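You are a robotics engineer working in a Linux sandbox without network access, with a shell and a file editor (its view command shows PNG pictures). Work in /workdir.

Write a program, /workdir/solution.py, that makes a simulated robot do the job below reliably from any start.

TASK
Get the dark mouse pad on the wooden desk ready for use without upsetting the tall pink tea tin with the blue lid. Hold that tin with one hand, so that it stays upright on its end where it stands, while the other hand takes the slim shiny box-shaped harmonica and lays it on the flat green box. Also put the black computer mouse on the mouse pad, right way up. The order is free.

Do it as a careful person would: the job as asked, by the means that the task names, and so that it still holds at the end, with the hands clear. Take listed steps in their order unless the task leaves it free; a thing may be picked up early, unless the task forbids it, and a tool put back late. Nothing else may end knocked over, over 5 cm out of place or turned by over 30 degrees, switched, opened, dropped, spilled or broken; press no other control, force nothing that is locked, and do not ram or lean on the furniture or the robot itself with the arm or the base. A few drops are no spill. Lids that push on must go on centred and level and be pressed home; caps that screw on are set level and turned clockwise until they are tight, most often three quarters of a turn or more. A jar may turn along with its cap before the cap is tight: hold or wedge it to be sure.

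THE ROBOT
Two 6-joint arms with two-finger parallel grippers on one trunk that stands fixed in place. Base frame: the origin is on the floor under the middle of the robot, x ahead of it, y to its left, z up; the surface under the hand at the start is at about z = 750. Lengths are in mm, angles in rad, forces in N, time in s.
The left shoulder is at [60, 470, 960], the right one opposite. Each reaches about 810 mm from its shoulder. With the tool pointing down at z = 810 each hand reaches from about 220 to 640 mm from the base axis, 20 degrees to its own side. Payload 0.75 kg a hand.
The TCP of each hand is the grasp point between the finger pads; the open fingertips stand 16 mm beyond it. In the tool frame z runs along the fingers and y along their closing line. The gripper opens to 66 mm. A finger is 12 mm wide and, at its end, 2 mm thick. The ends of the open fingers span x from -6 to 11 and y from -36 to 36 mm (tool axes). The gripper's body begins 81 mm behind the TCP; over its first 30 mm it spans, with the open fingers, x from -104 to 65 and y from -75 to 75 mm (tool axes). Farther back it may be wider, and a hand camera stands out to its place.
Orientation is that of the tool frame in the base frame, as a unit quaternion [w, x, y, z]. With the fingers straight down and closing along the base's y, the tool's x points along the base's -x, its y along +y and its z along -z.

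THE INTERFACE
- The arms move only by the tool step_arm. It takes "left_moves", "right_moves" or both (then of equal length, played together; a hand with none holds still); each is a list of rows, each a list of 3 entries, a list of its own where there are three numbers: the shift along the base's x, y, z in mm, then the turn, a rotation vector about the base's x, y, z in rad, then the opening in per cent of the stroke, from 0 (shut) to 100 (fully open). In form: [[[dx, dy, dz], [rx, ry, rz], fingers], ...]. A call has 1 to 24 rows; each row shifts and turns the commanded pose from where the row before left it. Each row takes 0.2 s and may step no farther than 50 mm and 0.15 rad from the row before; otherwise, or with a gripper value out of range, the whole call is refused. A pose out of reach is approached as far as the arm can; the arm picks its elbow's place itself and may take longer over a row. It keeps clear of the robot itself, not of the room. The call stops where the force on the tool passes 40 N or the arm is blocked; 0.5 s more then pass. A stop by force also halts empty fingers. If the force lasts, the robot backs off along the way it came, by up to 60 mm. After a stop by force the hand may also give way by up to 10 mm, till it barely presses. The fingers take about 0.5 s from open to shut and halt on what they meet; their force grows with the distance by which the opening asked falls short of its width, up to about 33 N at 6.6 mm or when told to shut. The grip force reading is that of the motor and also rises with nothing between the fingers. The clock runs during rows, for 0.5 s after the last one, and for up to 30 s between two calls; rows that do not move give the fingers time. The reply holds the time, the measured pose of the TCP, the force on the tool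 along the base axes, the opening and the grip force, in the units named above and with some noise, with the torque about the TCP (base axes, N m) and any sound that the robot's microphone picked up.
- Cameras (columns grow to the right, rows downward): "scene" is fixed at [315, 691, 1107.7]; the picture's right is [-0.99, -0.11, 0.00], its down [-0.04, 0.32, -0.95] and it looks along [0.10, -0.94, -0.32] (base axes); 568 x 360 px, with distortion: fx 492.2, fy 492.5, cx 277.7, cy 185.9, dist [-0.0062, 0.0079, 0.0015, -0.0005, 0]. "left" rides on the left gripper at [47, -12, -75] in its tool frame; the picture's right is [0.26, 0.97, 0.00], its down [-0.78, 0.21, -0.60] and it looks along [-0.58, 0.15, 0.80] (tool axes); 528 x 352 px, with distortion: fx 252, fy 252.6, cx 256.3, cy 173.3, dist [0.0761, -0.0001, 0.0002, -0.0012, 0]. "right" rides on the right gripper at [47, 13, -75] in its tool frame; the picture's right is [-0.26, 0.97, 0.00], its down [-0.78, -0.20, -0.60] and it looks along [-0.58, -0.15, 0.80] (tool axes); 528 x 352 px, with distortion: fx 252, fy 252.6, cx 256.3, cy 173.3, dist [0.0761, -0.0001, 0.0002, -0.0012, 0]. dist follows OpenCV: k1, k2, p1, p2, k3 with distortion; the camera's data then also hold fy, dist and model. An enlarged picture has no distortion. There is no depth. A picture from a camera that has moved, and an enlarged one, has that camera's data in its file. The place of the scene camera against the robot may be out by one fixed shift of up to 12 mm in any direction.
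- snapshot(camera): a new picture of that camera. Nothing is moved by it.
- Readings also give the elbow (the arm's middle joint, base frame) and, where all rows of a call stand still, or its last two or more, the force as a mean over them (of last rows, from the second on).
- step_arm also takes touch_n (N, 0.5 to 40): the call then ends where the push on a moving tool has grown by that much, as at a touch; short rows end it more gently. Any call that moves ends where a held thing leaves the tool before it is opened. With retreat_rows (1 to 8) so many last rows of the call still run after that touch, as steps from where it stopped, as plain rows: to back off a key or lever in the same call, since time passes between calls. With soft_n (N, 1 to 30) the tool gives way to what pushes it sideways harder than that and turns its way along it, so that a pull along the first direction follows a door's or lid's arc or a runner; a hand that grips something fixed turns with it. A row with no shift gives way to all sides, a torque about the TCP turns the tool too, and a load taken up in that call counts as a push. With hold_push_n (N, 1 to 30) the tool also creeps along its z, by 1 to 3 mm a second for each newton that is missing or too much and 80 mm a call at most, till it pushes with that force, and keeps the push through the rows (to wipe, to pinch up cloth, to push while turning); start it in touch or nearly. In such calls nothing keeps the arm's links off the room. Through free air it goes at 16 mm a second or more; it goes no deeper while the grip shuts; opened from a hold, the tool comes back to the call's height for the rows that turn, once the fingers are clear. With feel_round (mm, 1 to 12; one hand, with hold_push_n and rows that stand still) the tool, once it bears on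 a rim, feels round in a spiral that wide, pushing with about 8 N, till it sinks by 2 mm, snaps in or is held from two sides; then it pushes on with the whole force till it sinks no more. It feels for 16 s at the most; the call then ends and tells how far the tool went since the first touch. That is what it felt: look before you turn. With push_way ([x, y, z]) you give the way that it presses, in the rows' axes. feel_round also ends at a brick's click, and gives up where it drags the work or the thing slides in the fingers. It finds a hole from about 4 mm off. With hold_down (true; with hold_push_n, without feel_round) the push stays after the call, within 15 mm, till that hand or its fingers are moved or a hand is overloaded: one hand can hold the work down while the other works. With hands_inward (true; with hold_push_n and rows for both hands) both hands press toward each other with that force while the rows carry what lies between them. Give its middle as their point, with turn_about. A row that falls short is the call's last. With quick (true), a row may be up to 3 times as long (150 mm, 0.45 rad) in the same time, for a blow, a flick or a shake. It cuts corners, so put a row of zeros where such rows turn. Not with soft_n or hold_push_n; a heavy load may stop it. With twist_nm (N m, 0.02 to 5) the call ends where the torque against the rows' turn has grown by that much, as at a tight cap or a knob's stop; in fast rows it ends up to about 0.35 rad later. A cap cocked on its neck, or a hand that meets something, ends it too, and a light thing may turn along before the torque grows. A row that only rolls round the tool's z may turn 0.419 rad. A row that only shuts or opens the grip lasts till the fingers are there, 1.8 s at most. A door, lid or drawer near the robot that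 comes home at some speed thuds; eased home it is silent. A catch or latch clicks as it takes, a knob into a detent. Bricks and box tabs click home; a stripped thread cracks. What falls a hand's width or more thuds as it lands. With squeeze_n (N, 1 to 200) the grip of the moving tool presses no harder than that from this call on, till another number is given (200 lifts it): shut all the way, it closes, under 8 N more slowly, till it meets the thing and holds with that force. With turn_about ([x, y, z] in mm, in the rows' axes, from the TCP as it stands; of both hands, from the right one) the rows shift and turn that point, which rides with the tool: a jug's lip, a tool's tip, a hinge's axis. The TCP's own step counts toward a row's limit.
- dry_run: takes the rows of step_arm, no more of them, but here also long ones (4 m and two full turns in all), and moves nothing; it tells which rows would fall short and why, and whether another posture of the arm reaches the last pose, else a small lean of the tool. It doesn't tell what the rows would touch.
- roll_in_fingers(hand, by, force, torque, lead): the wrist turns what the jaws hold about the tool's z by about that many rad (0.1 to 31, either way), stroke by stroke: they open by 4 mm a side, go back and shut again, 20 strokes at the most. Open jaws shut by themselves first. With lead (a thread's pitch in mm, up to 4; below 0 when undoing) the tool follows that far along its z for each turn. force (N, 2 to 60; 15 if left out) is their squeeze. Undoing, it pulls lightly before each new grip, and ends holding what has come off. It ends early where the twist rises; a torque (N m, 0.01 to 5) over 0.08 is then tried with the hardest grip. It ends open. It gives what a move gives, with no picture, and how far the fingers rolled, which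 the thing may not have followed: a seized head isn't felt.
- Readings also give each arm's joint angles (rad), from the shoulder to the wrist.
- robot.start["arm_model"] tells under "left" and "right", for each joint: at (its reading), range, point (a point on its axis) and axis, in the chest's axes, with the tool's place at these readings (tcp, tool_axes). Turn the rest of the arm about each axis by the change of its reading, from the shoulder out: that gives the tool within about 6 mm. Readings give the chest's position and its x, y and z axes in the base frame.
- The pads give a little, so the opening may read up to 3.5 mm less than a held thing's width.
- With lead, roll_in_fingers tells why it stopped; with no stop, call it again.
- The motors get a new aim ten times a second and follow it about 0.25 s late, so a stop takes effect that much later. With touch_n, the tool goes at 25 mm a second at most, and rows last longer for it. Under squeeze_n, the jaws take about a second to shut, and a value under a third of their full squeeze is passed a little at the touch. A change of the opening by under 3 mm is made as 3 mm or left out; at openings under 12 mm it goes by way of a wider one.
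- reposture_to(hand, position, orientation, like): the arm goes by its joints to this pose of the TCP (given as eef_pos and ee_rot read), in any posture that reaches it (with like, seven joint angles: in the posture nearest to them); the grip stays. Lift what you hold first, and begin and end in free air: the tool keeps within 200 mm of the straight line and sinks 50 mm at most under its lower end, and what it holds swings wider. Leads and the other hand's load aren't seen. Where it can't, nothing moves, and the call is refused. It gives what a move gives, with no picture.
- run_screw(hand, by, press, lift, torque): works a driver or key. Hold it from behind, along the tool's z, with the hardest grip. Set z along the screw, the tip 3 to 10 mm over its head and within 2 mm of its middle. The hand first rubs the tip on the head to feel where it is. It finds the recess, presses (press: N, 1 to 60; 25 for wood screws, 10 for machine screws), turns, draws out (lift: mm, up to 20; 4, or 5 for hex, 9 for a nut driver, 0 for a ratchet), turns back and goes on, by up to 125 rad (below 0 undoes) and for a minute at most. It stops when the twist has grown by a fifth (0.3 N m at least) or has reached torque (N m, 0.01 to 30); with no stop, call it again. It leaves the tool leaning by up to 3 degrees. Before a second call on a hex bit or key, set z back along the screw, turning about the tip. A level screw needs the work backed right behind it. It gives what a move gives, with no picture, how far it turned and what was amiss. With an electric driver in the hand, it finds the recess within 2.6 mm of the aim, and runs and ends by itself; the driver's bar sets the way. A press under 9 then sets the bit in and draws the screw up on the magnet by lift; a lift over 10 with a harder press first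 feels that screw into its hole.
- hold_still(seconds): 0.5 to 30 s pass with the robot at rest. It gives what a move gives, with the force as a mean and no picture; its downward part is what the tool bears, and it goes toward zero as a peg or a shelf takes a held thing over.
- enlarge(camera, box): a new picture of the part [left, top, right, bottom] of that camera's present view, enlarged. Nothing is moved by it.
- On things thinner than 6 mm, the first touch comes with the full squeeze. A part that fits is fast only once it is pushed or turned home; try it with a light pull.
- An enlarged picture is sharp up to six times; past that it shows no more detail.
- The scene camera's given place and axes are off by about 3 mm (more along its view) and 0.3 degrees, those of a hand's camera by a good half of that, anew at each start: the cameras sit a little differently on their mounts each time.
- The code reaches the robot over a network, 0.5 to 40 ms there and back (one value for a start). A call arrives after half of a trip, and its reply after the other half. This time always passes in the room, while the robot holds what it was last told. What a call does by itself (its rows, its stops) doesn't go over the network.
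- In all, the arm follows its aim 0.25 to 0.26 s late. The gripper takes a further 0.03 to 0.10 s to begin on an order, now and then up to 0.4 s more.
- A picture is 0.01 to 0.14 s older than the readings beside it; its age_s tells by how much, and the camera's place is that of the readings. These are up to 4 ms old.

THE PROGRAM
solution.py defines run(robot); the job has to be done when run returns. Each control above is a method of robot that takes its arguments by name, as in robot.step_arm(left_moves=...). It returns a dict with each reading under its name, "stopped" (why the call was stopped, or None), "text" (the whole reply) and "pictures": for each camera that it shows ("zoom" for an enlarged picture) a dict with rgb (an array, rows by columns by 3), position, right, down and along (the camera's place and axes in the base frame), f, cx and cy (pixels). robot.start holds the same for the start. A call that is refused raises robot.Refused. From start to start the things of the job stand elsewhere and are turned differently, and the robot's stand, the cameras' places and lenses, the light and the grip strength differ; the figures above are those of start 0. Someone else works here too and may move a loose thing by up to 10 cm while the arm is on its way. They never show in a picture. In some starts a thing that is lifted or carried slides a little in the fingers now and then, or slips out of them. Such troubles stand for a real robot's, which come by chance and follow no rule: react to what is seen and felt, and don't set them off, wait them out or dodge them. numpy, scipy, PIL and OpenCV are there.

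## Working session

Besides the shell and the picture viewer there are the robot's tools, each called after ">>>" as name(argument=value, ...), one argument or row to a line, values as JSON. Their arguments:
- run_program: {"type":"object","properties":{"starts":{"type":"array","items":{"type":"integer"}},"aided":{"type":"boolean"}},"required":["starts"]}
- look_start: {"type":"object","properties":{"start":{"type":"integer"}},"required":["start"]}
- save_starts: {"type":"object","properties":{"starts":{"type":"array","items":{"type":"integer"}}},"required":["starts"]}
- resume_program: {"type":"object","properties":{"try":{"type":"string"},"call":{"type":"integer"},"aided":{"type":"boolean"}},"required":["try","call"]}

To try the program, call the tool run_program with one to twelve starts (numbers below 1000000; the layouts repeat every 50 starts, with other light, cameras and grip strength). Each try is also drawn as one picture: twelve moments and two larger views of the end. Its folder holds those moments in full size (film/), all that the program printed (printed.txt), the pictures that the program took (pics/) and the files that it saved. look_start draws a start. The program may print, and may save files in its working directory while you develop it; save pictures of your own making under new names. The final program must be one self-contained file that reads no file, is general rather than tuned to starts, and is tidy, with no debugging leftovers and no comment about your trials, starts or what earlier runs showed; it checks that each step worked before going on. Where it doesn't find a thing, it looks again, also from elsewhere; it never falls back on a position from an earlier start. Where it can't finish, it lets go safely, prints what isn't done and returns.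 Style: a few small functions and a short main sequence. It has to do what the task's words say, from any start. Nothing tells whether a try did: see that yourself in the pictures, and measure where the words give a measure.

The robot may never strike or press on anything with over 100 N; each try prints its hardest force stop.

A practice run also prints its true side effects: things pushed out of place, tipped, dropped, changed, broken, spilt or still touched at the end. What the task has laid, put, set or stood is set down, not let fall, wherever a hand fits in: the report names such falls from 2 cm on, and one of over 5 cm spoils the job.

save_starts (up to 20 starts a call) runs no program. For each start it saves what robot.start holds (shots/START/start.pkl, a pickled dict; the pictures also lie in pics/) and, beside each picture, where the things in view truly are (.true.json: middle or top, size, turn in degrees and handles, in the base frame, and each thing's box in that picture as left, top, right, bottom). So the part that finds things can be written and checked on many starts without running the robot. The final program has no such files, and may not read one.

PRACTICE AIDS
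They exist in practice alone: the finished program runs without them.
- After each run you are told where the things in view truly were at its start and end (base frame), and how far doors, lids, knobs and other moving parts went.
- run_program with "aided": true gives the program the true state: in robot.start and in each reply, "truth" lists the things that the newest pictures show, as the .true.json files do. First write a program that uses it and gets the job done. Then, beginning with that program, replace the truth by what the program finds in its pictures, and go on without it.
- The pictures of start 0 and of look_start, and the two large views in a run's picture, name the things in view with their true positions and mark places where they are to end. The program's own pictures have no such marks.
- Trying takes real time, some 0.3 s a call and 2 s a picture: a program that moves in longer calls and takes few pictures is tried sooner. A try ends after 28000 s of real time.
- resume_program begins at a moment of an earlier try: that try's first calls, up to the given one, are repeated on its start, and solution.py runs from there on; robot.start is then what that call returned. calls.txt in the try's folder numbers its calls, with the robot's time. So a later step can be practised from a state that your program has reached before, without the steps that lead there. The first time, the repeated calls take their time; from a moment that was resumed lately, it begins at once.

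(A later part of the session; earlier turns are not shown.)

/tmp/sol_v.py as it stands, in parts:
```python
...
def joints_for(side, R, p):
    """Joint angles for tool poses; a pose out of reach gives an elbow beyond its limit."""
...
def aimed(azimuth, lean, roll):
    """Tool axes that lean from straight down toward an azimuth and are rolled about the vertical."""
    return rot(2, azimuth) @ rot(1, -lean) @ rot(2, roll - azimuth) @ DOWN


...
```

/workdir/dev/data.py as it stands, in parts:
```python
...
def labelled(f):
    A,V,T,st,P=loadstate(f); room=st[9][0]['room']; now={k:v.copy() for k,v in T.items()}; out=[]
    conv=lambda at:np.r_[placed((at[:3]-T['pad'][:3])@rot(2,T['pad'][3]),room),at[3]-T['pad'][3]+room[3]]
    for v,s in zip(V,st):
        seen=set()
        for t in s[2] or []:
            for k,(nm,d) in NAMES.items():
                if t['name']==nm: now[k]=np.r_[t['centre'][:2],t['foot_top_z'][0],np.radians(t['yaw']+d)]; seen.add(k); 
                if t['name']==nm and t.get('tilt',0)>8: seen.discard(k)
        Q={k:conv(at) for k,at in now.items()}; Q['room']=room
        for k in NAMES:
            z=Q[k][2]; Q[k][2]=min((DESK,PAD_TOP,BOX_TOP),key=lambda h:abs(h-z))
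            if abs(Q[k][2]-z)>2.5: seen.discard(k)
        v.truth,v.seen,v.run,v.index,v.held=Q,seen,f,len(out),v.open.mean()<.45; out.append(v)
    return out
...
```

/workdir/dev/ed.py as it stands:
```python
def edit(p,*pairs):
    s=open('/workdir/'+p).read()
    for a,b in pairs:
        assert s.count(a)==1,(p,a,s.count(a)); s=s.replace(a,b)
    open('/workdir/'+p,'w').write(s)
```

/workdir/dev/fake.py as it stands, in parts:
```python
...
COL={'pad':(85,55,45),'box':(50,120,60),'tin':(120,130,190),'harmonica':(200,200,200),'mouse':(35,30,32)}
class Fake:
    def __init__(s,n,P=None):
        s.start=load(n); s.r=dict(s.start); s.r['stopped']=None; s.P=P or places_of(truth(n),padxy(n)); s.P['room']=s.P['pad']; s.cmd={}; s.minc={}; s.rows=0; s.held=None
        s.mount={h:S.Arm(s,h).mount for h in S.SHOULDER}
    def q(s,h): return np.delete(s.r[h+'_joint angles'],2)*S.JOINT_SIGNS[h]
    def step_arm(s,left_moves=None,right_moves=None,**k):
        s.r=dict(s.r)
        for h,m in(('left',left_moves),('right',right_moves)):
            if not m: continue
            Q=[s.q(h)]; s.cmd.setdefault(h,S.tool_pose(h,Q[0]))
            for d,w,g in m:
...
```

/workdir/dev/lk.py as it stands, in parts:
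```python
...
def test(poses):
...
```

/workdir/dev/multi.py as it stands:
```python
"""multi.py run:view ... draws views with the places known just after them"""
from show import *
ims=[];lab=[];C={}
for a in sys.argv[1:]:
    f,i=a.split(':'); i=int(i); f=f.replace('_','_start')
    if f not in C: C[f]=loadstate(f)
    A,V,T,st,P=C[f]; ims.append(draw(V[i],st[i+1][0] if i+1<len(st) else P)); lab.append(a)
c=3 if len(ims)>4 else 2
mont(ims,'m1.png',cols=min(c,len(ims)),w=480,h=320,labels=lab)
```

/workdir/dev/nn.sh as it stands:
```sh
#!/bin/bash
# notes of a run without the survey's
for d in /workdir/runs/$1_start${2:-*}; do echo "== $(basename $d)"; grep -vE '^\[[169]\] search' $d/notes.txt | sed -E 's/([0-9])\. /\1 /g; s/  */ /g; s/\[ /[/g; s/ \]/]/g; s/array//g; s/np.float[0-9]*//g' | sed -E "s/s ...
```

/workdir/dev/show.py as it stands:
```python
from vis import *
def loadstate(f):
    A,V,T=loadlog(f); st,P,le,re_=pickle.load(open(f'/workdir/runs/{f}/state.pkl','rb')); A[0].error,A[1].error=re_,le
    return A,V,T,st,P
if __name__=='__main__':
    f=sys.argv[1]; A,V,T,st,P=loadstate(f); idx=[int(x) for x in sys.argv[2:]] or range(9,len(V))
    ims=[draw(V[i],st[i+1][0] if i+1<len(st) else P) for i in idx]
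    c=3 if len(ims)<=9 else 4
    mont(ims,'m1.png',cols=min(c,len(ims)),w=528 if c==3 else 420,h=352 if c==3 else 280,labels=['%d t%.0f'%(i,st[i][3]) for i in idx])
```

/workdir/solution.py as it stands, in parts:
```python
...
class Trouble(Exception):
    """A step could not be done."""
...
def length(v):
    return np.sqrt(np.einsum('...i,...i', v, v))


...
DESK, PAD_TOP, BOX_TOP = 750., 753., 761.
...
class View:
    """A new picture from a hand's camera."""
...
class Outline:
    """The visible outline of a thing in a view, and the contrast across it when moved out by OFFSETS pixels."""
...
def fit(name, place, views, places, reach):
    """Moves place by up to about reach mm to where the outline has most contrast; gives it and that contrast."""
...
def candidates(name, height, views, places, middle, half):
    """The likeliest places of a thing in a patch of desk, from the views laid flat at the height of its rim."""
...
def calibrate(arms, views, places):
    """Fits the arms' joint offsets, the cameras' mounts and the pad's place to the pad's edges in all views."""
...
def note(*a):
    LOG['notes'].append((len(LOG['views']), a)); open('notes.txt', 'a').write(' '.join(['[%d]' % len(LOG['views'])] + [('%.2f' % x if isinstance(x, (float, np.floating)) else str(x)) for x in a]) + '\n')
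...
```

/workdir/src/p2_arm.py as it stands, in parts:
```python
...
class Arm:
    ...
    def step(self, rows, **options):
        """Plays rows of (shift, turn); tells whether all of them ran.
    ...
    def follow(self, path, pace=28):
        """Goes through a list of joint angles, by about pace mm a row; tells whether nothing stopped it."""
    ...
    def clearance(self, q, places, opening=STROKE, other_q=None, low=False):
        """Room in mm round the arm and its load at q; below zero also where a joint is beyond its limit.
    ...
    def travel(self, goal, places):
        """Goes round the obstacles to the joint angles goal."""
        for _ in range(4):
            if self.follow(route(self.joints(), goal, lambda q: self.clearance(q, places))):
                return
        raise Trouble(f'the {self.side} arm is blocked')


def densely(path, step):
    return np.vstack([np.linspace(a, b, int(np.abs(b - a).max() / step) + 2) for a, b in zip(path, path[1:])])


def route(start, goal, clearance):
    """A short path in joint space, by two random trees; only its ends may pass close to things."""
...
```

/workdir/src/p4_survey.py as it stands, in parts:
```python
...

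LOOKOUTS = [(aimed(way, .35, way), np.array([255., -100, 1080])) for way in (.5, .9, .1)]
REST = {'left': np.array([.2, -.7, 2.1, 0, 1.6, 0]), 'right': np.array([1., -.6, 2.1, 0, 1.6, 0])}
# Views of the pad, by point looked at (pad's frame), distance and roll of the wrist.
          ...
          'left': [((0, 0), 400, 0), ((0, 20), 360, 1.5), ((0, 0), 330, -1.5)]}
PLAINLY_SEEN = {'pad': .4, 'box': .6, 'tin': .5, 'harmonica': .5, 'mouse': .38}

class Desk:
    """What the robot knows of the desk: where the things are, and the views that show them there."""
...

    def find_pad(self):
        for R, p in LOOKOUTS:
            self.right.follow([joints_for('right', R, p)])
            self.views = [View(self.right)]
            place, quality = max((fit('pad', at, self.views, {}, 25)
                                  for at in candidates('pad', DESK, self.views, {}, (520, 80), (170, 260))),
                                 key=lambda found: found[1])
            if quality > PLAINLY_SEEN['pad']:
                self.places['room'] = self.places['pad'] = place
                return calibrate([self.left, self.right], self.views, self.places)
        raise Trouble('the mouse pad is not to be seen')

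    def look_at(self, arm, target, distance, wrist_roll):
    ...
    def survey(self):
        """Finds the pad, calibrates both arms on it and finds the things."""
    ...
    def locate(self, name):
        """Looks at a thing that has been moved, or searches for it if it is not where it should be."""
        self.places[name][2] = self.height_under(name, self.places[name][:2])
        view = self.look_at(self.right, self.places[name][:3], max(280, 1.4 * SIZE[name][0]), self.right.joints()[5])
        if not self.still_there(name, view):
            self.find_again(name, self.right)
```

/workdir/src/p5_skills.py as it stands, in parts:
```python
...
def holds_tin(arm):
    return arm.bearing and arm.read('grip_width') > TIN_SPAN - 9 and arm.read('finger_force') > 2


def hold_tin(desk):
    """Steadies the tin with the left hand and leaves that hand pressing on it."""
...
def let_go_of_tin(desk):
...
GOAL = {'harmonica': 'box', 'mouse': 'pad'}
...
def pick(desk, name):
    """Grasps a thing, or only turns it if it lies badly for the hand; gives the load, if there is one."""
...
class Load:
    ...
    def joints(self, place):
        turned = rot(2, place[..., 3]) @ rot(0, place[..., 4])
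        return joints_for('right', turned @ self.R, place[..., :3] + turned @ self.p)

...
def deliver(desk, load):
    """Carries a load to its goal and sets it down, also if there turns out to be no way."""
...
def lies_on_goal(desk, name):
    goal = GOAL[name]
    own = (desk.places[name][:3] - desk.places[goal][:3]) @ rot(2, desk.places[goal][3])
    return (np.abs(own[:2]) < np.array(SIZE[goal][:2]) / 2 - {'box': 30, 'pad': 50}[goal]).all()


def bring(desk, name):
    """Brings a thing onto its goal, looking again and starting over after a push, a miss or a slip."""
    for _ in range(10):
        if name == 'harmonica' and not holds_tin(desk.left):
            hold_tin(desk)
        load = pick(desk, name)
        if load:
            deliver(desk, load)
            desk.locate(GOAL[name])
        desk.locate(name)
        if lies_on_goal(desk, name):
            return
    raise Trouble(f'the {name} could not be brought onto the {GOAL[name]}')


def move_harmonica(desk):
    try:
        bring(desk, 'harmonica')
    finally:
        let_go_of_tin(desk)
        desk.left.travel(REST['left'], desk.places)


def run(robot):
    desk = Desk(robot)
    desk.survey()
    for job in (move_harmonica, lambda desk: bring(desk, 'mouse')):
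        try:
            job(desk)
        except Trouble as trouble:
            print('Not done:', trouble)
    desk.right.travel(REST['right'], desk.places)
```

View /workdir/dev/m1.png

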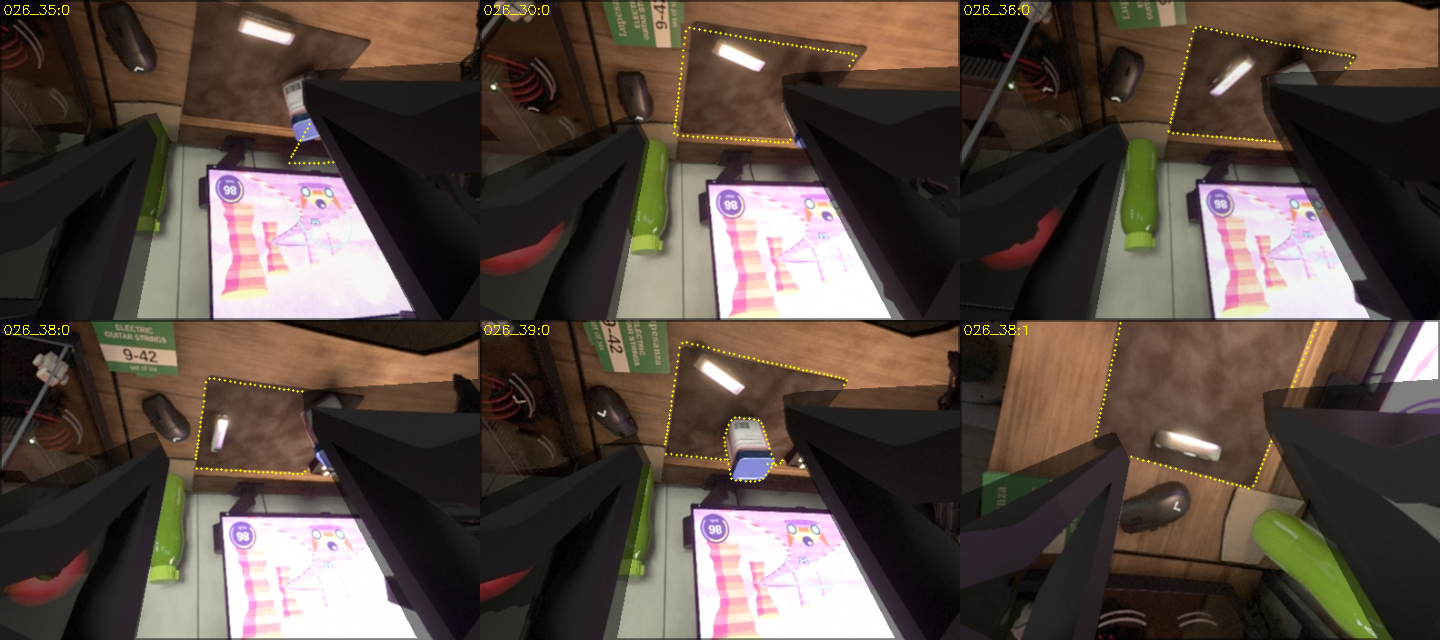

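```bash
cd /workdir/dev; export OMP_NUM_THREADS=1 OPENBLAS_NUM_THREADS=1; cat > lk2.py <<'E'
from lk import *
p=np.array([255.,-75,1110])
for way,lean,roll in((.6,.3,.6),(.6,.3,.2),(.6,.15,.15),(.6,.3,1.),(.6,.15,1.1),(.6,.15,-.2),(.6,.45,.6),(.6,0,-.1),(.6,.3,-.1),(.6,.2,1.4)):
    print(way,lean,roll,p,joints_for('right',aimed(way,lean,roll),p)); test([(aimed(way,lean,roll),p)])
E
python lk2.py | tail -30
```

```text
0.6 0.3 0.6 [ 255.  -75. 1110.] [ 1.19  0.12  1.29 -0.16  1.49  0.58]
 min [-8. -8. 47. 61. 61.] 
 med [ 28.  28. 105.  73.  72.]
0.6 0.3 0.2 [ 255.  -75. 1110.] [ 1.19  0.12  1.29 -0.16  1.49  0.98]
 min [-8. -8. 53. 54. 54.] 
 med [28. 28. 94. 70. 70.]
0.6 0.15 0.15 [ 255.  -75. 1110.] [ 1.15  0.22  1.13 -0.08  1.67  0.98]
 min [-8. -8. 51. 61. 61.] 
 med [28. 28. 86. 71. 71.]
0.6 0.3 1.0 [ 255.  -75. 1110.] [ 1.19  0.12  1.29 -0.16  1.49  0.18]
 min [-8. -8. 47. 58. 58.] 
 med [28. 28. 97. 62. 62.]
0.6 0.15 1.1 [ 255.  -75. 1110.] [ 1.15  0.22  1.13 -0.08  1.67  0.03]
 min [-8. -8. 44. 64. 64.] 
 med [28. 28. 82. 69. 69.]
0.6 0.15 -0.2 [ 255.  -75. 1110.] [ 1.15  0.22  1.13 -0.08  1.67  1.33]
 min [-8. -8. 53. 27. 27.] 
 med [28. 28. 86. 42. 42.]
0.6 0.45 0.6 [ 255.  -75. 1110.] [ 1.23  0.03  1.43 -0.27  1.31  0.65]
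 min [-8. -8. 49. 57. 57.] 
 med [ 28.  28. 106.  62.  62.]
0.6 0 -0.1 [ 255.  -75. 1110.] [1.11 0.33 0.96 0.   1.86 1.21]
 min [-8. -8. 47. 36. 36.] 
 med [28. 28. 78. 53. 53.]
0.6 0.3 -0.1 [ 255.  -75. 1110.] [ 1.19  0.12  1.29 -0.16  1.49  1.28]
 min [-8. -8. 62. 29. 29.] 
 med [28. 28. 90. 43. 43.]
0.6 0.2 1.4 [ 255.  -75. 1110.] [ 1.16  0.18  1.18 -0.11  1.61 -0.25]
 min [-8. -8. 48. 49. 49.] 
 med [28. 28. 89. 63. 63.]
```

```bash
cd /workdir; cp -r src old/src_026; cat > /tmp/e1.py <<'E'
import sys; sys.path.insert(0,'/workdir/dev')
from ed import edit
edit('src/p4_survey.py',
("LOOKOUTS = [(aimed(way, .35, way), np.array([255., -100, 1080])) for way in (.5, .9, .1)]\n",
 "LOOKOUT = np.array([255., -75, 1110])  # over the robot's own trunk\n"),
("PLAINLY_SEEN = {'pad': .4,", "PLAINLY_SEEN = {'pad': .4,"),
('''    def find_pad(self):
        for R, p in LOOKOUTS:
            self.right.follow([joints_for('right', R, p)])
            self.views = [View(self.right)]
            place, quality = max((fit('pad', at, self.views, {}, 25)
                                  for at in candidates('pad', DESK, self.views, {}, (520, 80), (170, 260))),
                                 key=lambda found: found[1])
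            if quality > PLAINLY_SEEN['pad']:
                self.places['room'] = self.places['pad'] = place
                return calibrate([self.left, self.right], self.views, self.places)
        raise Trouble('the mouse pad is not to be seen')
''','''    def suppose_pad(self, place):
        """Calibrates the right arm on a supposed pad; gives how well the views bear it out, the places and the errors."""
        places, self.right.error = {'pad': place}, np.zeros(12)
        for count in range(len(self.views)):
            calibrate([self.left, self.right], self.views[:count + 1], places)
        share = np.mean([Outline(view, 'pad', places['pad'], places).share for view in self.views])
        quality = fit('pad', places['pad'], self.views, places, 2)[1]
        note('pad', places['pad'], quality, share, length(self.right.error[:6]) / .05)
        return quality * min(share / .5, 1), places, self.right.error

    def find_pad(self):
        for way in (.6, .8, .4):
            self.views, self.right.error = [], np.zeros(12)
            for lean, roll in ((.3, 0), (.15, -.45), (.15, .5)):
                self.right.follow([joints_for('right', aimed(way, lean, way + roll), LOOKOUT)])
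                self.views.append(View(self.right))
            found = map(self.suppose_pad, candidates('pad', DESK, self.views, {}, (530, 110), (130, 190)))
            quality, places, error = max(found, key=lambda entry: entry[0])
            if quality > .55:
                self.places, self.right.error = places, error
                return
        raise Trouble('the mouse pad is not to be seen')
'''))
edit('src/p2_arm.py',
('''        """Goes round the obstacles to the joint angles goal."""
        for _ in range(4):
            if self.follow(route(self.joints(), goal, lambda q: self.clearance(q, places))):
                return
''','''        """Goes round the obstacles to the joint angles goal; after a stop it first goes back a little."""
        for _ in range(3):
            path = densely([self.joints(), *route(self.joints(), goal, lambda q: self.clearance(q, places))], .03)
            if self.follow(path):
                return
            self.follow(path[length(path - self.joints()).argmin()::-1][:6], 14)
'''))
edit('src/p5_skills.py',
('''    for _ in range(10):
        if name == 'harmonica' and not holds_tin(desk.left):
            hold_tin(desk)
        load = pick(desk, name)
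        if load:
            deliver(desk, load)
            desk.locate(GOAL[name])
        desk.locate(name)
        if lies_on_goal(desk, name):
            return
    raise Trouble(f'the {name} could not be brought onto the {GOAL[name]}')


def move_harmonica(desk):
    try:
        bring(desk, 'harmonica')
    finally:
        let_go_of_tin(desk)
        desk.left.travel(REST['left'], desk.places)


def run(robot):
    desk = Desk(robot)
    desk.survey()
    for job in (move_harmonica, lambda desk: bring(desk, 'mouse')):
        try:
            job(desk)
        except Trouble as trouble:
            print('Not done:', trouble)
    desk.right.travel(REST['right'], desk.places)
''','''    for _ in range(10):
        if name == 'harmonica' and not holds_tin(desk.left):
            hold_tin(desk)
        load = pick(desk, name)
        if load:
            deliver(desk, load)
            desk.locate(GOAL[name])
        desk.locate(name)
        if lies_on_goal(desk, name):
            return
    raise Trouble(f'the {name} could not be brought onto the {GOAL[name]}')


# ---------------------------------------------------------------- the job

def move_harmonica(desk):
    try:
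        bring(desk, 'harmonica')
    finally:
        let_go_of_tin(desk)
        desk.left.travel(REST['left'], desk.places)
    desk.locate('tin')


def move_mouse(desk):
    bring(desk, 'mouse')


def check_harmonica(desk):
    """Looks whether the harmonica has stayed on the box, and puts it back if not."""
    desk.locate('box')
    desk.locate('harmonica')
    if not lies_on_goal(desk, 'harmonica'):
        move_harmonica(desk)


def withdraw(desk):
    for arm in (desk.right, desk.left):
        arm.travel(REST[arm.side], desk.places)


def attempt(step, desk):
    """Runs a step; tells whether it worked, and prints why not."""
    try:
        step(desk)
        return True
    except (Trouble, desk.right.robot.Refused) as trouble:
        print(f"Not done: {step.__name__.replace('_', ' ')}, because {trouble}")
        return False


def run(robot):
    desk = Desk(robot)
    if attempt(Desk.survey, desk):
        if all([attempt(move_harmonica, desk), attempt(move_mouse, desk)]):
            attempt(check_harmonica, desk)
        attempt(withdraw, desk)
'''))
edit('dev/fake.py',("class Fake:\n","class Fake:\n    class Refused(Exception): pass\n"))
edit('dev/data.py',("room=st[9][0]['room']","room=st[min(11,len(st)-1)][0]['room']"))
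edit('dev/nn.sh',("'^\\[[169]\\] search'","'^\\[(3|8|11)\\] search'"))
E
python /tmp/e1.py; python dev/build.py solution.py p1 p2 p3 p4 p5 x0; cd dev; export OMP_NUM_THREADS=1 OPENBLAS_NUM_THREADS=1; python fake.py 4 6; head -8 /tmp/fake4/notes.txt
```

```text
 4  25s rows 889 views 21 [7, 84, 52] | ti 0.0 gr 0.7 ca 0.2 gr 0.9 ca 1.0 | har 2 mouse [-54. -72.] 
 6  24s rows 945 views 21 [10, 71, 26] | ti 7.2 gr 0.1 ca 0.9 gr 1.8 ca 1.0 | har 5 mouse [-48. -56.] 
[3] pad [506.78 133.87 750.     0.  ] 0.80 0.72 0.24
[3] pad [513.7   22.23 750.     0.  ] 0.45 0.78 0.37
[3] pad [505.66 134.12 750.     0.  ] 0.80 0.72 0.24
[3] pad [502.22 245.64 750.     0.  ] 0.42 0.69 0.42
[3] search tin [574.06 220.54 753.    -0.12] 1.00 [0.0, 1.0, 0.37, 0.24, 0.09]
[8] search tin [582.14 221.15 753.    -0.09] 1.00 [0.0, 1.0, 0.2, 0.63, 0.36]
[11] search tin [575.42 227.56 753.    -0.1 ] 0.99 [0.0, 0.99, 0.44, 0.16, 0.75]
[11] search box [325.55 -90.59 750.     1.47] 1.00 [0.0, 1.0, 0.54, 0.46, 0.61]
```

>>> run_program(
  starts=[35,10,14,15,16,19],
  aided=true,
)

```text
start 35: the program ran to its end; ended at 361 s after 129 calls; force stops 0; side effects: none; picture: runs/027_start35/film.png
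truly, at the start (base frame, mm): tea tin middle [496.0, 179.0, 809.0], turned -140.0 degrees; harmonica middle [384.0, 41.0, 763.0], turned -92.0 degrees; green string box middle [320.0, -180.0, 755.0], turned -173.0 degrees; wireless mouse middle [471.0, -172.0, 769.0], turned 113.0 degrees; mouse pad top [505.0, 91.0, 753.0], turned -90.0 degrees; foam windscreen middle [294.0, 292.0, 981.0], turned 136.0 degrees; microphone middle [287.0, 287.0, 949.0], turned to -0.0 degrees (shut -25.0, open 25.0); computer glass door middle [492.0, -257.0, 958.0], turned to 0.0 degrees (shut 0.0, open 42.0); microphone plug middle [269.0, 273.0, 866.0], turned -90.0 degrees; microphone cable middle [295.0, 296.0, 868.0]; boom head middle [339.0, 347.0, 903.0], turned to -0.0 degrees (shut -45.0, open 12.0); toy robot middle [363.0, -281.0, 820.0], turned -140.0 degrees; green string box flap middle [320.0, -179.0, 761.0], turned to -0.0 degrees (shut 0.0, open 150.0); lid middle [496.0, 179.0, 860.0], turned -140.0 degrees; second mouse button middle [437.0, -169.0, 773.0], slid to -0.0 (shut 0.0, open 1.0); scroll wheel middle [442.0, -185.0, 772.0], turned to 0.0 degrees (shut 0.0, open 360.0)
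truly, at the end (base frame, mm): tea tin middle [500.0, 177.0, 809.0], turned -141.0 degrees; harmonica middle [321.0, -181.0, 772.0], turned 157.0 degrees; green string box middle [319.0, -183.0, 755.0], turned -173.0 degrees; wireless mouse middle [471.0, 41.0, 772.0], turned 128.0 degrees; foam windscreen middle [294.0, 292.0, 981.0], turned 136.0 degrees; microphone middle [287.0, 287.0, 949.0], turned to -0.0 degrees (shut -25.0, open 25.0); boom head middle [339.0, 347.0, 903.0], turned to -0.0 degrees (shut -45.0, open 12.0); boom upper arm middle [468.0, 480.0, 965.0], turned to 0.0 degrees (shut -12.0, open 45.0); furry clip microphone middle [517.0, 530.0, 1009.0], turned -90.0 degrees; boom upper link middle [483.0, 496.0, 945.0], turned to 0.0 degrees (shut -12.0, open 45.0); upper case fan middle [405.0, -460.0, 986.0], turned to 0.0 degrees (shut 0.0, open 360.0); microphone cable middle [295.0, 296.0, 868.0]; microphone plug middle [269.0, 273.0, 866.0], turned -90.0 degrees; toy robot middle [363.0, -281.0, 820.0], turned -140.0 degrees; computer glass door middle [492.0, -257.0, 958.0], turned to 0.0 degrees (shut 0.0, open 42.0); lower case fan middle [405.0, -460.0, 864.0], turned to 0.0 degrees (shut 0.0, open 360.0)
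truly, parts that move: microphone turns from -25 (shut) to 25 (open) degrees: -0 at the start, -0 to -0 on the way, -0 at the end; computer glass door turns from 0 (shut) to 42 (open) degrees: 0 at the start, 0 to 0 on the way, 0 at the end; boom head turns from -45 (shut) to 12 (open) degrees: -0 at the start, -0 to -0 on the way, -0 at the end; green string box flap turns from 0 (shut) to 150 (open) degrees: -0 at the start, -0 to -0 on the way, -0 at the end; second mouse button slides from 0 (shut) to 1 (open) mm: -0 at the start, -0 to -0 on the way, -0 at the end; scroll wheel turns from 0 (shut) to 360 (open) degrees: 0 at the start, 0 to 0 on the way, 0 at the end; forward arrow key slides from 0 (shut) to 4 (open) mm: -0 at the start, -0 to -0 on the way, -0 at the end; down arrow key slides from 0 (shut) to 4 (open) mm: -0 at the start, -0 to -0 on the way, -0 at the end

start 10: the program ran to its end; ended at 286 s after 110 calls; force stops 0; side effects: none; picture: runs/027_start10/film.png
truly, at the start (base frame, mm): tea tin middle [488.0, 140.0, 809.0], turned -44.0 degrees; harmonica middle [471.0, 27.0, 763.0], turned 52.0 degrees; green string box middle [363.0, -161.0, 755.0], turned -13.0 degrees; wireless mouse middle [487.0, -150.0, 769.0], turned 14.0 degrees; mouse pad top [505.0, 91.0, 753.0], turned -90.0 degrees; foam windscreen middle [294.0, 292.0, 981.0], turned 136.0 degrees; microphone middle [287.0, 287.0, 949.0], turned to -0.0 degrees (shut -25.0, open 25.0); microphone mute button middle [257.0, 275.0, 925.0], slid to -0.0 (shut 0.0, open 2.0); microphone plug middle [269.0, 273.0, 866.0], turned -90.0 degrees; computer glass door middle [492.0, -257.0, 958.0], turned to 0.0 degrees (shut 0.0, open 42.0); microphone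 cable middle [295.0, 296.0, 868.0]; lid middle [488.0, 140.0, 860.0], turned -44.0 degrees; boom head middle [339.0, 347.0, 903.0], turned to -0.0 degrees (shut -45.0, open 12.0); toy robot middle [363.0, -281.0, 820.0], turned -140.0 degrees; green string box flap middle [363.0, -162.0, 761.0], turned to -0.0 degrees (shut 0.0, open 150.0); mouse forward button middle [455.0, -143.0, 769.0], slid to -0.0 (shut 0.0, open 1.0)
truly, at the end (base frame, mm): tea tin middle [484.0, 134.0, 809.0], turned -44.0 degrees; harmonica middle [365.0, -163.0, 772.0], turned -55.0 degrees; green string box middle [363.0, -161.0, 755.0], turned -13.0 degrees; wireless mouse middle [457.0, 17.0, 772.0], turned 101.0 degrees; mouse pad top [504.0, 89.0, 753.0], turned -90.0 degrees; foam windscreen middle [294.0, 292.0, 981.0], turned 136.0 degrees; boom head middle [339.0, 347.0, 903.0], turned to -0.0 degrees (shut -45.0, open 12.0); boom upper arm middle [468.0, 480.0, 965.0], turned to 0.0 degrees (shut -12.0, open 45.0); microphone middle [287.0, 287.0, 949.0], turned to -0.0 degrees (shut -25.0, open 25.0); furry clip microphone middle [517.0, 530.0, 1009.0], turned -90.0 degrees; boom upper link middle [483.0, 496.0, 945.0], turned to 0.0 degrees (shut -12.0, open 45.0); upper case fan middle [405.0, -460.0, 986.0], turned to 0.0 degrees (shut 0.0, open 360.0); microphone cable middle [295.0, 296.0, 868.0]; microphone plug middle [269.0, 273.0, 866.0], turned -90.0 degrees; toy robot middle [363.0, -281.0, 820.0], turned -140.0 degrees; computer glass door middle [492.0, -257.0, 958.0], turned to 0.0 degrees (shut 0.0, open 42.0)
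truly, parts that move: microphone turns from -25 (shut) to 25 (open) degrees: -0 at the start, -0 to -0 on the way, -0 at the end; microphone mute button slides from 0 (shut) to 2 (open) mm: -0 at the start, -0 to -0 on the way, -0 at the end; computer glass door turns from 0 (shut) to 42 (open) degrees: 0 at the start, 0 to 0 on the way, 0 at the end; boom head turns from -45 (shut) to 12 (open) degrees: -0 at the start, -0 to -0 on the way, -0 at the end; green string box flap turns from 0 (shut) to 150 (open) degrees: -0 at the start, -0 to -0 on the way, -0 at the end; mouse forward button slides from 0 (shut) to 1 (open) mm: -0 at the start, -0 to -0 on the way, -0 at the end; forward arrow key slides from 0 (shut) to 4 (open) mm: -0 at the start, -0 to -0 on the way, -0 at the end; end key slides from 0 (shut) to 4 (open) mm: -0 at the start, -0 to -0 on the way, -0 at the end

start 14: the program ran to its end; ended at 324 s after 132 calls; force stops 0; side effects: none; picture: runs/027_start14/film.png
truly, at the start (base frame, mm): tea tin middle [539.0, 110.0, 809.0], turned 178.0 degrees; harmonica middle [389.0, 67.0, 763.0], turned -89.0 degrees; green string box middle [350.0, -150.0, 755.0], turned -90.0 degrees; wireless mouse middle [475.0, -144.0, 769.0], turned -177.0 degrees; mouse pad top [505.0, 91.0, 753.0], turned -90.0 degrees; foam windscreen middle [294.0, 292.0, 981.0], turned 136.0 degrees; microphone middle [287.0, 287.0, 949.0], turned to -0.0 degrees (shut -25.0, open 25.0); microphone mute button middle [257.0, 275.0, 925.0], slid to -0.0 (shut 0.0, open 2.0); microphone plug middle [269.0, 273.0, 866.0], turned -90.0 degrees; microphone cable middle [295.0, 296.0, 868.0]; boom head middle [339.0, 347.0, 903.0], turned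 to -0.0 degrees (shut -45.0, open 12.0); lid middle [539.0, 110.0, 860.0], turned 178.0 degrees; computer glass door middle [492.0, -257.0, 958.0], turned to 0.0 degrees (shut 0.0, open 42.0); toy robot middle [363.0, -281.0, 820.0], turned -140.0 degrees; green string box flap middle [349.0, -150.0, 761.0], turned to -0.0 degrees (shut 0.0, open 150.0); forward arrow key middle [484.0, 267.0, 778.0], slid to -0.0 (shut 0.0, open 4.0)
truly, at the end (base frame, mm): tea tin middle [542.0, 107.0, 809.0], turned 179.0 degrees; harmonica middle [350.0, -152.0, 772.0], turned 137.0 degrees; green string box middle [349.0, -151.0, 755.0], turned -90.0 degrees; wireless mouse middle [473.0, 7.0, 772.0], turned -94.0 degrees; mouse pad top [508.0, 90.0, 753.0], turned -90.0 degrees; foam windscreen middle [294.0, 292.0, 981.0], turned 136.0 degrees; boom upper arm middle [468.0, 480.0, 965.0], turned to 0.0 degrees (shut -12.0, open 45.0); boom head middle [339.0, 347.0, 903.0], turned to -0.0 degrees (shut -45.0, open 12.0); microphone middle [287.0, 287.0, 949.0], turned to -0.0 degrees (shut -25.0, open 25.0); furry clip microphone middle [517.0, 530.0, 1009.0], turned -90.0 degrees; boom upper link middle [483.0, 496.0, 945.0], turned to 0.0 degrees (shut -12.0, open 45.0); upper case fan middle [405.0, -460.0, 986.0], turned to 0.0 degrees (shut 0.0, open 360.0); microphone cable middle [295.0, 296.0, 868.0]; microphone plug middle [269.0, 273.0, 866.0], turned -90.0 degrees; toy robot middle [363.0, -281.0, 820.0], turned -140.0 degrees; lower case fan middle [405.0, -460.0, 864.0], turned to 0.0 degrees (shut 0.0, open 360.0)
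truly, parts that move: microphone turns from -25 (shut) to 25 (open) degrees: -0 at the start, -0 to -0 on the way, -0 at the end; microphone mute button slides from 0 (shut) to 2 (open) mm: -0 at the start, -0 to -0 on the way, -0 at the end; boom head turns from -45 (shut) to 12 (open) degrees: -0 at the start, -0 to -0 on the way, -0 at the end; computer glass door turns from 0 (shut) to 42 (open) degrees: 0 at the start, 0 to 0 on the way, 0 at the end; green string box flap turns from 0 (shut) to 150 (open) degrees: -0 at the start, -0 to -0 on the way, -0 at the end; forward arrow key slides from 0 (shut) to 4 (open) mm: -0 at the start, -0 to -0 on the way, -0 at the end; down arrow key slides from 0 (shut) to 4 (open) mm: -0 at the start, -0 to -0 on the way, -0 at the end; end key slides from 0 (shut) to 4 (open) mm: -0 at the start, -0 to -0 on the way, -0 at the end

start 15: the program ran to its end; ended at 270 s after 107 calls; force stops 0; side effects: none; picture: runs/027_start15/film.png
truly, at the start (base frame, mm): tea tin middle [572.0, 210.0, 809.0], turned -74.0 degrees; harmonica middle [459.0, 141.0, 763.0], turned 23.0 degrees; green string box middle [426.0, -111.0, 755.0], turned 5.0 degrees; wireless mouse middle [563.0, -118.0, 769.0], turned 61.0 degrees; mouse pad top [555.0, 141.0, 753.0], turned -90.0 degrees; foam windscreen middle [344.0, 342.0, 981.0], turned 136.0 degrees; microphone middle [337.0, 337.0, 949.0], turned to -0.0 degrees (shut -25.0, open 25.0); boom head middle [389.0, 397.0, 903.0], turned to -0.0 degrees (shut -45.0, open 12.0); microphone cable middle [345.0, 346.0, 868.0]; microphone plug middle [319.0, 323.0, 866.0], turned -90.0 degrees; lid middle [572.0, 210.0, 860.0], turned -74.0 degrees;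 computer glass door middle [542.0, -207.0, 958.0], turned to 0.0 degrees (shut 0.0, open 42.0); toy robot middle [413.0, -231.0, 820.0], turned -140.0 degrees; green string box flap middle [426.0, -112.0, 761.0], turned to -0.0 degrees (shut 0.0, open 150.0); forward arrow key middle [534.0, 318.0, 778.0], slid to -0.0 (shut 0.0, open 4.0); down arrow key middle [534.0, 337.0, 778.0], slid to -0.0 (shut 0.0, open 4.0)
truly, at the end (base frame, mm): tea tin middle [575.0, 206.0, 809.0], turned -73.0 degrees; harmonica middle [430.0, -113.0, 772.0], turned -41.0 degrees; green string box middle [426.0, -111.0, 755.0], turned 5.0 degrees; wireless mouse middle [506.0, 43.0, 772.0], turned 117.0 degrees; mouse pad top [556.0, 140.0, 753.0], turned -90.0 degrees; foam windscreen middle [344.0, 342.0, 981.0], turned 136.0 degrees; microphone middle [337.0, 337.0, 949.0], turned to -0.0 degrees (shut -25.0, open 25.0); boom head middle [389.0, 397.0, 903.0], turned to -0.0 degrees (shut -45.0, open 12.0); microphone cable middle [345.0, 346.0, 868.0]; microphone plug middle [319.0, 323.0, 866.0], turned -90.0 degrees; boom upper arm middle [518.0, 530.0, 965.0], turned to 0.0 degrees (shut -12.0, open 45.0); upper case fan middle [455.0, -410.0, 986.0], turned to 0.0 degrees (shut 0.0, open 360.0); boom upper link middle [533.0, 546.0, 945.0], turned to 0.0 degrees (shut -12.0, open 45.0); toy robot middle [413.0, -231.0, 820.0], turned -140.0 degrees; lower case fan middle [455.0, -410.0, 864.0], turned to 0.0 degrees (shut 0.0, open 360.0); computer glass door middle [542.0, -207.0, 958.0], turned to 0.0 degrees (shut 0.0, open 42.0)
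truly, parts that move: microphone turns from -25 (shut) to 25 (open) degrees: -0 at the start, -0 to -0 on the way, -0 at the end; boom head turns from -45 (shut) to 12 (open) degrees: -0 at the start, -0 to -0 on the way, -0 at the end; computer glass door turns from 0 (shut) to 42 (open) degrees: 0 at the start, 0 to 0 on the way, 0 at the end; green string box flap turns from 0 (shut) to 150 (open) degrees: -0 at the start, -0 to -0 on the way, -0 at the end; forward arrow key slides from 0 (shut) to 4 (open) mm: -0 at the start, -0 to -0 on the way, -0 at the end; down arrow key slides from 0 (shut) to 4 (open) mm: -0 at the start, -0 to -0 on the way, -0 at the end; end key slides from 0 (shut) to 4 (open) mm: -0 at the start, -0 to -0 on the way, -0 at the end; back arrow key slides from 0 (shut) to 4 (open) mm: -0 at the start, -0 to -0 on the way, -0 at the end

start 16: the program ran to its end; ended at 396 s after 153 calls; force stops 0; side effects: none; picture: runs/027_start16/film.png
truly, at the start (base frame, mm): tea tin middle [430.0, 84.0, 809.0], turned 55.0 degrees; harmonica middle [505.0, -75.0, 763.0], turned -175.0 degrees; green string box middle [331.0, -198.0, 755.0], turned 88.0 degrees; wireless mouse middle [532.0, -219.0, 769.0], turned 35.0 degrees; mouse pad top [505.0, 41.0, 753.0], turned -90.0 degrees; foam windscreen middle [294.0, 242.0, 981.0], turned 136.0 degrees; microphone middle [287.0, 237.0, 949.0], turned to -0.0 degrees (shut -25.0, open 25.0); lid middle [430.0, 84.0, 860.0], turned 55.0 degrees; boom head middle [339.0, 297.0, 903.0], turned to -0.0 degrees (shut -45.0, open 12.0); computer glass door middle [492.0, -307.0, 958.0], turned to 0.0 degrees (shut 0.0, open 42.0); toy robot middle [363.0, -331.0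, 820.0], turned -140.0 degrees; green string box flap middle [332.0, -198.0, 761.0], turned to -0.0 degrees (shut 0.0, open 150.0); forward arrow key middle [484.0, 217.0, 778.0], slid to -0.0 (shut 0.0, open 4.0); down arrow key middle [484.0, 237.0, 778.0], slid to -0.0 (shut 0.0, open 4.0); end key middle [503.0, 217.0, 780.0], slid to -0.0 (shut 0.0, open 4.0); main mouse button middle [502.0, -202.0, 774.0], slid to -0.0 (shut 0.0, open 1.0)
truly, at the end (base frame, mm): tea tin middle [419.0, 68.0, 809.0], turned 58.0 degrees; harmonica middle [331.0, -198.0, 772.0], turned -137.0 degrees; green string box middle [330.0, -197.0, 755.0], turned 88.0 degrees; wireless mouse middle [539.0, -52.0, 772.0], turned 88.0 degrees; mouse pad top [502.0, 37.0, 753.0], turned -89.0 degrees; boom upper arm middle [468.0, 430.0, 965.0], turned to 0.0 degrees (shut -12.0, open 45.0); furry clip microphone middle [517.0, 480.0, 1009.0], turned -90.0 degrees; boom upper link middle [483.0, 446.0, 945.0], turned to 0.0 degrees (shut -12.0, open 45.0); foam windscreen middle [294.0, 242.0, 981.0], turned 136.0 degrees; boom head middle [339.0, 297.0, 903.0], turned to -0.0 degrees (shut -45.0, open 12.0); microphone middle [287.0, 237.0, 949.0], turned to -0.0 degrees (shut -25.0, open 25.0); toy robot middle [363.0, -331.0, 820.0], turned -140.0 degrees; upper case fan middle [405.0, -510.0, 986.0], turned to 0.0 degrees (shut 0.0, open 360.0); computer glass door middle [492.0, -307.0, 958.0], turned to 0.0 degrees (shut 0.0, open 42.0); green string box flap middle [331.0, -197.0, 761.0], turned to -0.0 degrees (shut 0.0, open 150.0); lower case fan middle [405.0, -510.0, 864.0], turned to 0.0 degrees (shut 0.0, open 360.0)
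truly, parts that move: microphone turns from -25 (shut) to 25 (open) degrees: -0 at the start, -0 to -0 on the way, -0 at the end; boom head turns from -45 (shut) to 12 (open) degrees: -0 at the start, -0 to -0 on the way, -0 at the end; computer glass door turns from 0 (shut) to 42 (open) degrees: 0 at the start, 0 to 0 on the way, 0 at the end; green string box flap turns from 0 (shut) to 150 (open) degrees: -0 at the start, -0 to -0 on the way, -0 at the end; forward arrow key slides from 0 (shut) to 4 (open) mm: -0 at the start, -0 to -0 on the way, -0 at the end; down arrow key slides from 0 (shut) to 4 (open) mm: -0 at the start, -0 to -0 on the way, -0 at the end; end key slides from 0 (shut) to 4 (open) mm: -0 at the start, -0 to -0 on the way, -0 at the end; main mouse button slides from 0 (shut) to 1 (open) mm: -0 at the start, -0 to -0 on the way, -0 at the end

start 19: the program ran to its end; ended at 307 s after 117 calls; force stops 0; side effects: none; picture: runs/027_start19/film.png
truly, at the start (base frame, mm): tea tin middle [448.0, 150.0, 809.0], turned -145.0 degrees; harmonica middle [448.0, 14.0, 763.0], turned 141.0 degrees; green string box middle [322.0, -185.0, 755.0], turned -179.0 degrees; wireless mouse middle [479.0, -148.0, 769.0], turned -172.0 degrees; mouse pad top [505.0, 91.0, 753.0], turned -90.0 degrees; foam windscreen middle [294.0, 292.0, 981.0], turned 136.0 degrees; microphone middle [287.0, 287.0, 949.0], turned to -0.0 degrees (shut -25.0, open 25.0); lid middle [448.0, 150.0, 860.0], turned -145.0 degrees; microphone mute button middle [257.0, 275.0, 925.0], slid to -0.0 (shut 0.0, open 2.0); microphone plug middle [269.0, 273.0, 866.0], turned -90.0 degrees; microphone cable middle [295.0, 296.0, 868.0];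 boom head middle [339.0, 347.0, 903.0], turned to -0.0 degrees (shut -45.0, open 12.0); computer glass door middle [492.0, -257.0, 958.0], turned to 0.0 degrees (shut 0.0, open 42.0); forward arrow key middle [484.0, 267.0, 778.0], slid to -0.0 (shut 0.0, open 4.0); toy robot middle [363.0, -281.0, 820.0], turned -140.0 degrees; end key middle [503.0, 267.0, 780.0], slid to -0.0 (shut 0.0, open 4.0)
truly, at the end (base frame, mm): tea tin middle [445.0, 146.0, 809.0], turned -145.0 degrees; harmonica middle [324.0, -185.0, 772.0], turned -38.0 degrees; green string box middle [322.0, -185.0, 755.0], turned -179.0 degrees; wireless mouse middle [491.0, 26.0, 772.0], turned -52.0 degrees; mouse pad top [504.0, 90.0, 753.0], turned -90.0 degrees; foam windscreen middle [294.0, 292.0, 981.0], turned 136.0 degrees; microphone middle [287.0, 287.0, 949.0], turned to -0.0 degrees (shut -25.0, open 25.0); boom head middle [339.0, 347.0, 903.0], turned to -0.0 degrees (shut -45.0, open 12.0); boom upper arm middle [468.0, 480.0, 965.0], turned to 0.0 degrees (shut -12.0, open 45.0); boom upper link middle [483.0, 496.0, 945.0], turned to 0.0 degrees (shut -12.0, open 45.0); microphone cable middle [295.0, 296.0, 868.0]; upper case fan middle [405.0, -460.0, 986.0], turned to 0.0 degrees (shut 0.0, open 360.0); microphone plug middle [269.0, 273.0, 866.0], turned -90.0 degrees; toy robot middle [363.0, -281.0, 820.0], turned -140.0 degrees; computer glass door middle [492.0, -257.0, 958.0], turned to 0.0 degrees (shut 0.0, open 42.0); lower case fan middle [405.0, -460.0, 864.0], turned to 0.0 degrees (shut 0.0, open 360.0)
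truly, parts that move: microphone turns from -25 (shut) to 25 (open) degrees: -0 at the start, -0 to -0 on the way, -0 at the end; microphone mute button slides from 0 (shut) to 2 (open) mm: -0 at the start, -0 to -0 on the way, -0 at the end; boom head turns from -45 (shut) to 12 (open) degrees: -0 at the start, -0 to -0 on the way, -0 at the end; computer glass door turns from 0 (shut) to 42 (open) degrees: 0 at the start, 0 to 0 on the way, 0 at the end; forward arrow key slides from 0 (shut) to 4 (open) mm: -0 at the start, -0 to -0 on the way, -0 at the end; end key slides from 0 (shut) to 4 (open) mm: -0 at the start, -0 to -0 on the way, -0 at the end; down arrow key slides from 0 (shut) to 4 (open) mm: -0 at the start, -0 to -0 on the way, -0 at the end; up arrow key slides from 0 (shut) to 4 (open) mm: -0 at the start, -0 to -0 on the way, -0 at the end
```

```bash
cd /workdir/dev; export OMP_NUM_THREADS=1 OPENBLAS_NUM_THREADS=1; grep -h '\] pad' ../runs/027*/notes.txt | awk '{printf "%s %s %s q%s s%s e%s |", $3,$4,"",$(NF-2),$(NF-1),$NF; if (NR%4==0) print ""}'; ./nn.sh 027 16 | grep -v '\] pad'; cat tin.py; python tin.py 027_start16
```

```text
[512.17 80.09  q0.85 s0.77 e0.30 |[503.08 -31.18  q0.43 s0.78 e1.01 |[511.63 80.46  q0.85 s0.77 e0.30 |[511.9 80.23  q0.85 s0.77 e0.30 |
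[512.78 94.47  q0.77 s0.74 e1.23 |[509.88 -59.96  q0.58 s0.72 e1.11 |[659.12 -13.6  q0.39 s0.77 e1.93 |[512.83 95.12  q0.77 s0.75 e1.23 |
[572.54 139.6  q0.74 s0.69 e1.11 |[551.01 -26.3  q0.22 s0.79 e2.57 |[572.57 139.45  q0.74 s0.69 e1.11 |[603.14 154.88  q0.42 s0.60 e1.28 |
[516.8 30.23  q0.89 s0.77 e0.71 |[516.61 31.83  q0.89 s0.77 e0.71 |[516.04 28.81  q0.89 s0.77 e0.73 |[618.2 32.08  q0.38 s0.70 e1.03 |
[520.93 77.45  q0.86 s0.80 e1.78 |[521.15 77.5  q0.86 s0.80 e1.77 |[620.63 78.78  q0.43 s0.69 e1.46 |[520.81 77.89  q0.86 s0.80 e1.77 |
[504.39 77.77  q0.72 s0.80 e1.33 |[661.8 169.76  q0.42 s0.58 e0.42 |[634.92 219.63  q0.37 s0.60 e1.35 |[526.14 103.99  q0.35 s0.68 e1.45 |
== 027_start16
[11] tin grip [2.67 0.62 -0 0.46] 0.00
[12] close tin [12.82 -10.2 0 0] [12.4 -7.35] 0.59 0.96
[14] search tin [419.46 103.95 753 1.06] 0.40 [0.0, 0.4, 0.34, 0.27, 0.29]
[16] search tin [413.29 91.92 753 0.99] 0.52 [0.0, 0.52, 0.36, 0.35, 0.29]
[16] tin grip [2.54 0.62 0 0.47] 0.00
[17] close tin [9.92 -4.67 0 0.07] [9.74 -3.3] 0.57 1.00
[17] pressed 3.22 [-0.54 -1.07 1.53] [-3.6 5.4 13.8] 55.5
[17] squeezed 53.6 9.9
[17] held [0.81 0.07 1.33] [-0.5 3.5 13.3] 53.6 6.5
[17] grasp harmonica 0.00 [-0.35 -0.12 0.01 0.02 -2.06] 0.04
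[18] close harmonica [1.93 -1.02 0 0.01] [1.37 -1.01] 0.72 1.00
[18] down [-0.26 -1.19 -2.4] [-3.1 -2.4 10.1]
[18] closed 27.0 32.4 -1.84
[18] carry [-0.07 -0.32 0.65 1.29 7.45 0 0 -0.09] 0.54
[18] set [2.34 2.57 0.26 -0 0] [-6.1 -5.5 14.8] 27.0
[19] close box [-0.5 3.43 0 -0] [-0.5 3.43] 0.80 0.89
[20] close harmonica [1.08 -1.7 0 -0.04] [1.08 -1.7] 0.62 1.00
[20] tin after [437.83 103.58 865.64] [2.5 0.7 13.6] 49.8 4.3
[21] close tin [-15.54 2.77 0 0.07] [-15.07 3.71] 0.46 0.72
[23] search tin [402.22 79.92 753 1.06] 0.87 [0.0, 0.87, 0.25, 0.44, 0.4]
[23] grasp mouse 0.00 [-0.6 0.66 -0 0 -12.05] 1.21
[24] close mouse [0.94 0.63 0 -0.02] [0.93 0.62] 0.64 1.00
[24] down [-0.08 0.72 -0.82] [-8 -5.6 11.5]
[24] closed 61.2 33.0 0.09
[24] carry [0.7 -0.82 1 0.13 -4.23 0 0.24 0.18] 0.97
[24] STOP right 307.00 row 10 the held thing left the tool
[24] set [0 0 35.46 0 0] [-1.2 -0.7 0.8] 0.0
[25] close pad [-3.8 -3.34 0 0.01] [-3.48 -2.97] 0.81 0.39
[26] close mouse [16.35 9.78 0 0.08] [16.19 9.78] 0.12 1.00
[28] search mouse [527.01 -191.58 750 2.5] 0.73 [0.0, 0.73, 0.61, 0.51, 0.43]
[28] grasp mouse 0.00 [-0.81 0.61 0 0 -12] 1.03
[29] close mouse [0.12 1.06 0 -0.01] [0.12 1.05] 0.69 1.00
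[29] down [0.57 0.61 -0.78] [-12.8 -11.8 11.6]
[29] closed 60.8 33.0 -1.48
[29] carry [0.53 -0.95 0.61 3 -5.13 0 -0.3 -0.04] 1.17
[29] set [-0.9 2.59 0.78 0.01 -0.01] [-5.5 -7.4 7.3] 60.4
[30] close pad [-0.66 -0.98 0 0] [-0.61 -0.93] 0.77 0.33
[31] close mouse [-1.02 -4.87 0 0.09] [-0.95 -4.81] 0.47 1.00
[32] close box [-1.1 -0.74 0 -0.01] [-1.1 -0.74] 0.82 0.99
[33] close harmonica [-0.54 0.52 0 -0.01] [-0.54 0.52] 0.61 1.00
"""the tin and the left hand during the hold"""
import pickle,sys,numpy as np,glob
for f in sorted(glob.glob(f'../runs/{sys.argv[1]}*/steps.pkl')):
    S=pickle.load(open(f,'rb')); last=None; T0=None; print('==',f.split('/')[2]); on=False
    for s in S:
        r=s['r']; T=s['truth'].get('tea tin'); P=s['truth'].get('mouse pad')
        if T and T0 is None: T0=np.r_[T[0][:2],T[1]]
        was=on; on=r['left_grip_width']<62
        if not on and not was: continue
        x=np.r_[r['left_eef_pos'],r['left_grip_width'],r['left_finger_force'],(np.r_[T[0][:2],T[1]]-T0) if T else np.zeros(3)*np.nan,(T[2] or 0) if T else np.nan]
        if last is None or np.nanmax(np.abs(x-last))>1.6 or not on:
            print('%.0f'%s['t'],s['side'][0],'L %.0f %.0f %.0f w %.1f f %.1f tin %.0f %.0f %.0f tilt %.0f'%tuple(x),'F',np.round(r['left_wrist_force'])); last=x if last is None else np.where(np.isnan(x),last,x)
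== 027_start16
160 l L 436 104 891 w 54.0 f 0.1 tin -1 -2 0 tilt 2 F [-15.  12.   2.]
162 l L 440 96 898 w 54.0 f 0.7 tin -2 -4 0 tilt 5 F [-12.   9.  -0.]
163 l L 436 92 889 w 54.0 f 0.4 tin -4 -5 0 tilt 6 F [ 5. -2.  6.]
164 l L 435 93 887 w 54.0 f 0.1 tin -4 -5 2 tilt 5 F [-2.  3.  2.]
166 l L 434 90 883 w 54.0 f 0.3 tin -5 -7 2 tilt 7 F [ 5. -1.  6.]
168 l L 432 88 879 w 55.5 f 4.5 tin -7 -8 3 tilt 9 F [-4.  5. 14.]
174 l L 434 89 879 w 53.6 f 9.9 tin -6 -9 3 tilt 7 F [-4.  8. 15.]
175 l L 434 89 879 w 53.6 f 6.5 tin -6 -9 3 tilt 7 F [-0.  4. 13.]
186 r L 434 88 879 w 53.2 f 4.2 tin -7 -10 3 tilt 6 F [-0.  4. 13.]
188 r L 434 88 879 w 52.8 f 6.0 tin -7 -11 3 tilt 5 F [ 2.  3. 14.]
197 r L 434 89 878 w 51.7 f 6.0 tin -8 -11 3 tilt 3 F [ 2.  4. 15.]
213 r L 434 89 878 w 50.2 f 6.3 tin -8 -13 3 tilt 1 F [ 9. -1. 16.]
228 r L 433 88 878 w 49.8 f 4.2 tin -9 -15 3 tilt 0 F [ 4.  0. 14.]
245 l L 432 88 874 w 66.1 f 1.4 tin -12 -17 3 tilt 2 F [-0.  3. 11.]
```

```bash
cd /workdir/dev; export OMP_NUM_THREADS=1 OPENBLAS_NUM_THREADS=1; grep 'search tin' ../runs/027_start16/notes.txt; python multi.py 027_16:10 027_16:11 027_16:12 027_16:13 027_16:14 027_16:15 027_16:16 027_16:20 027_16:22
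```

```text
[3] search tin [446.21  76.97 753.     0.95] 0.88 [0.0, 0.88, 0.88, 0.23, 0.31]
[8] search tin [439.84  78.66 753.     0.98] 0.85 [0.0, 0.85, 0.85, 0.39, 0.36]
[11] search tin [411.11  95.96 753.     1.03] 0.59 [0.0, 0.59, 0.59, 0.32, 0.26]
[14] search tin [419.46 103.95 753.     1.06] 0.40 [0.0, 0.4, 0.34, 0.27, 0.29]
[16] search tin [413.29  91.92 753.     0.99] 0.52 [0.0, 0.52, 0.36, 0.35, 0.29]
[23] search tin [402.22  79.92 753.     1.06] 0.87 [0.0, 0.87, 0.25, 0.44, 0.4]
```

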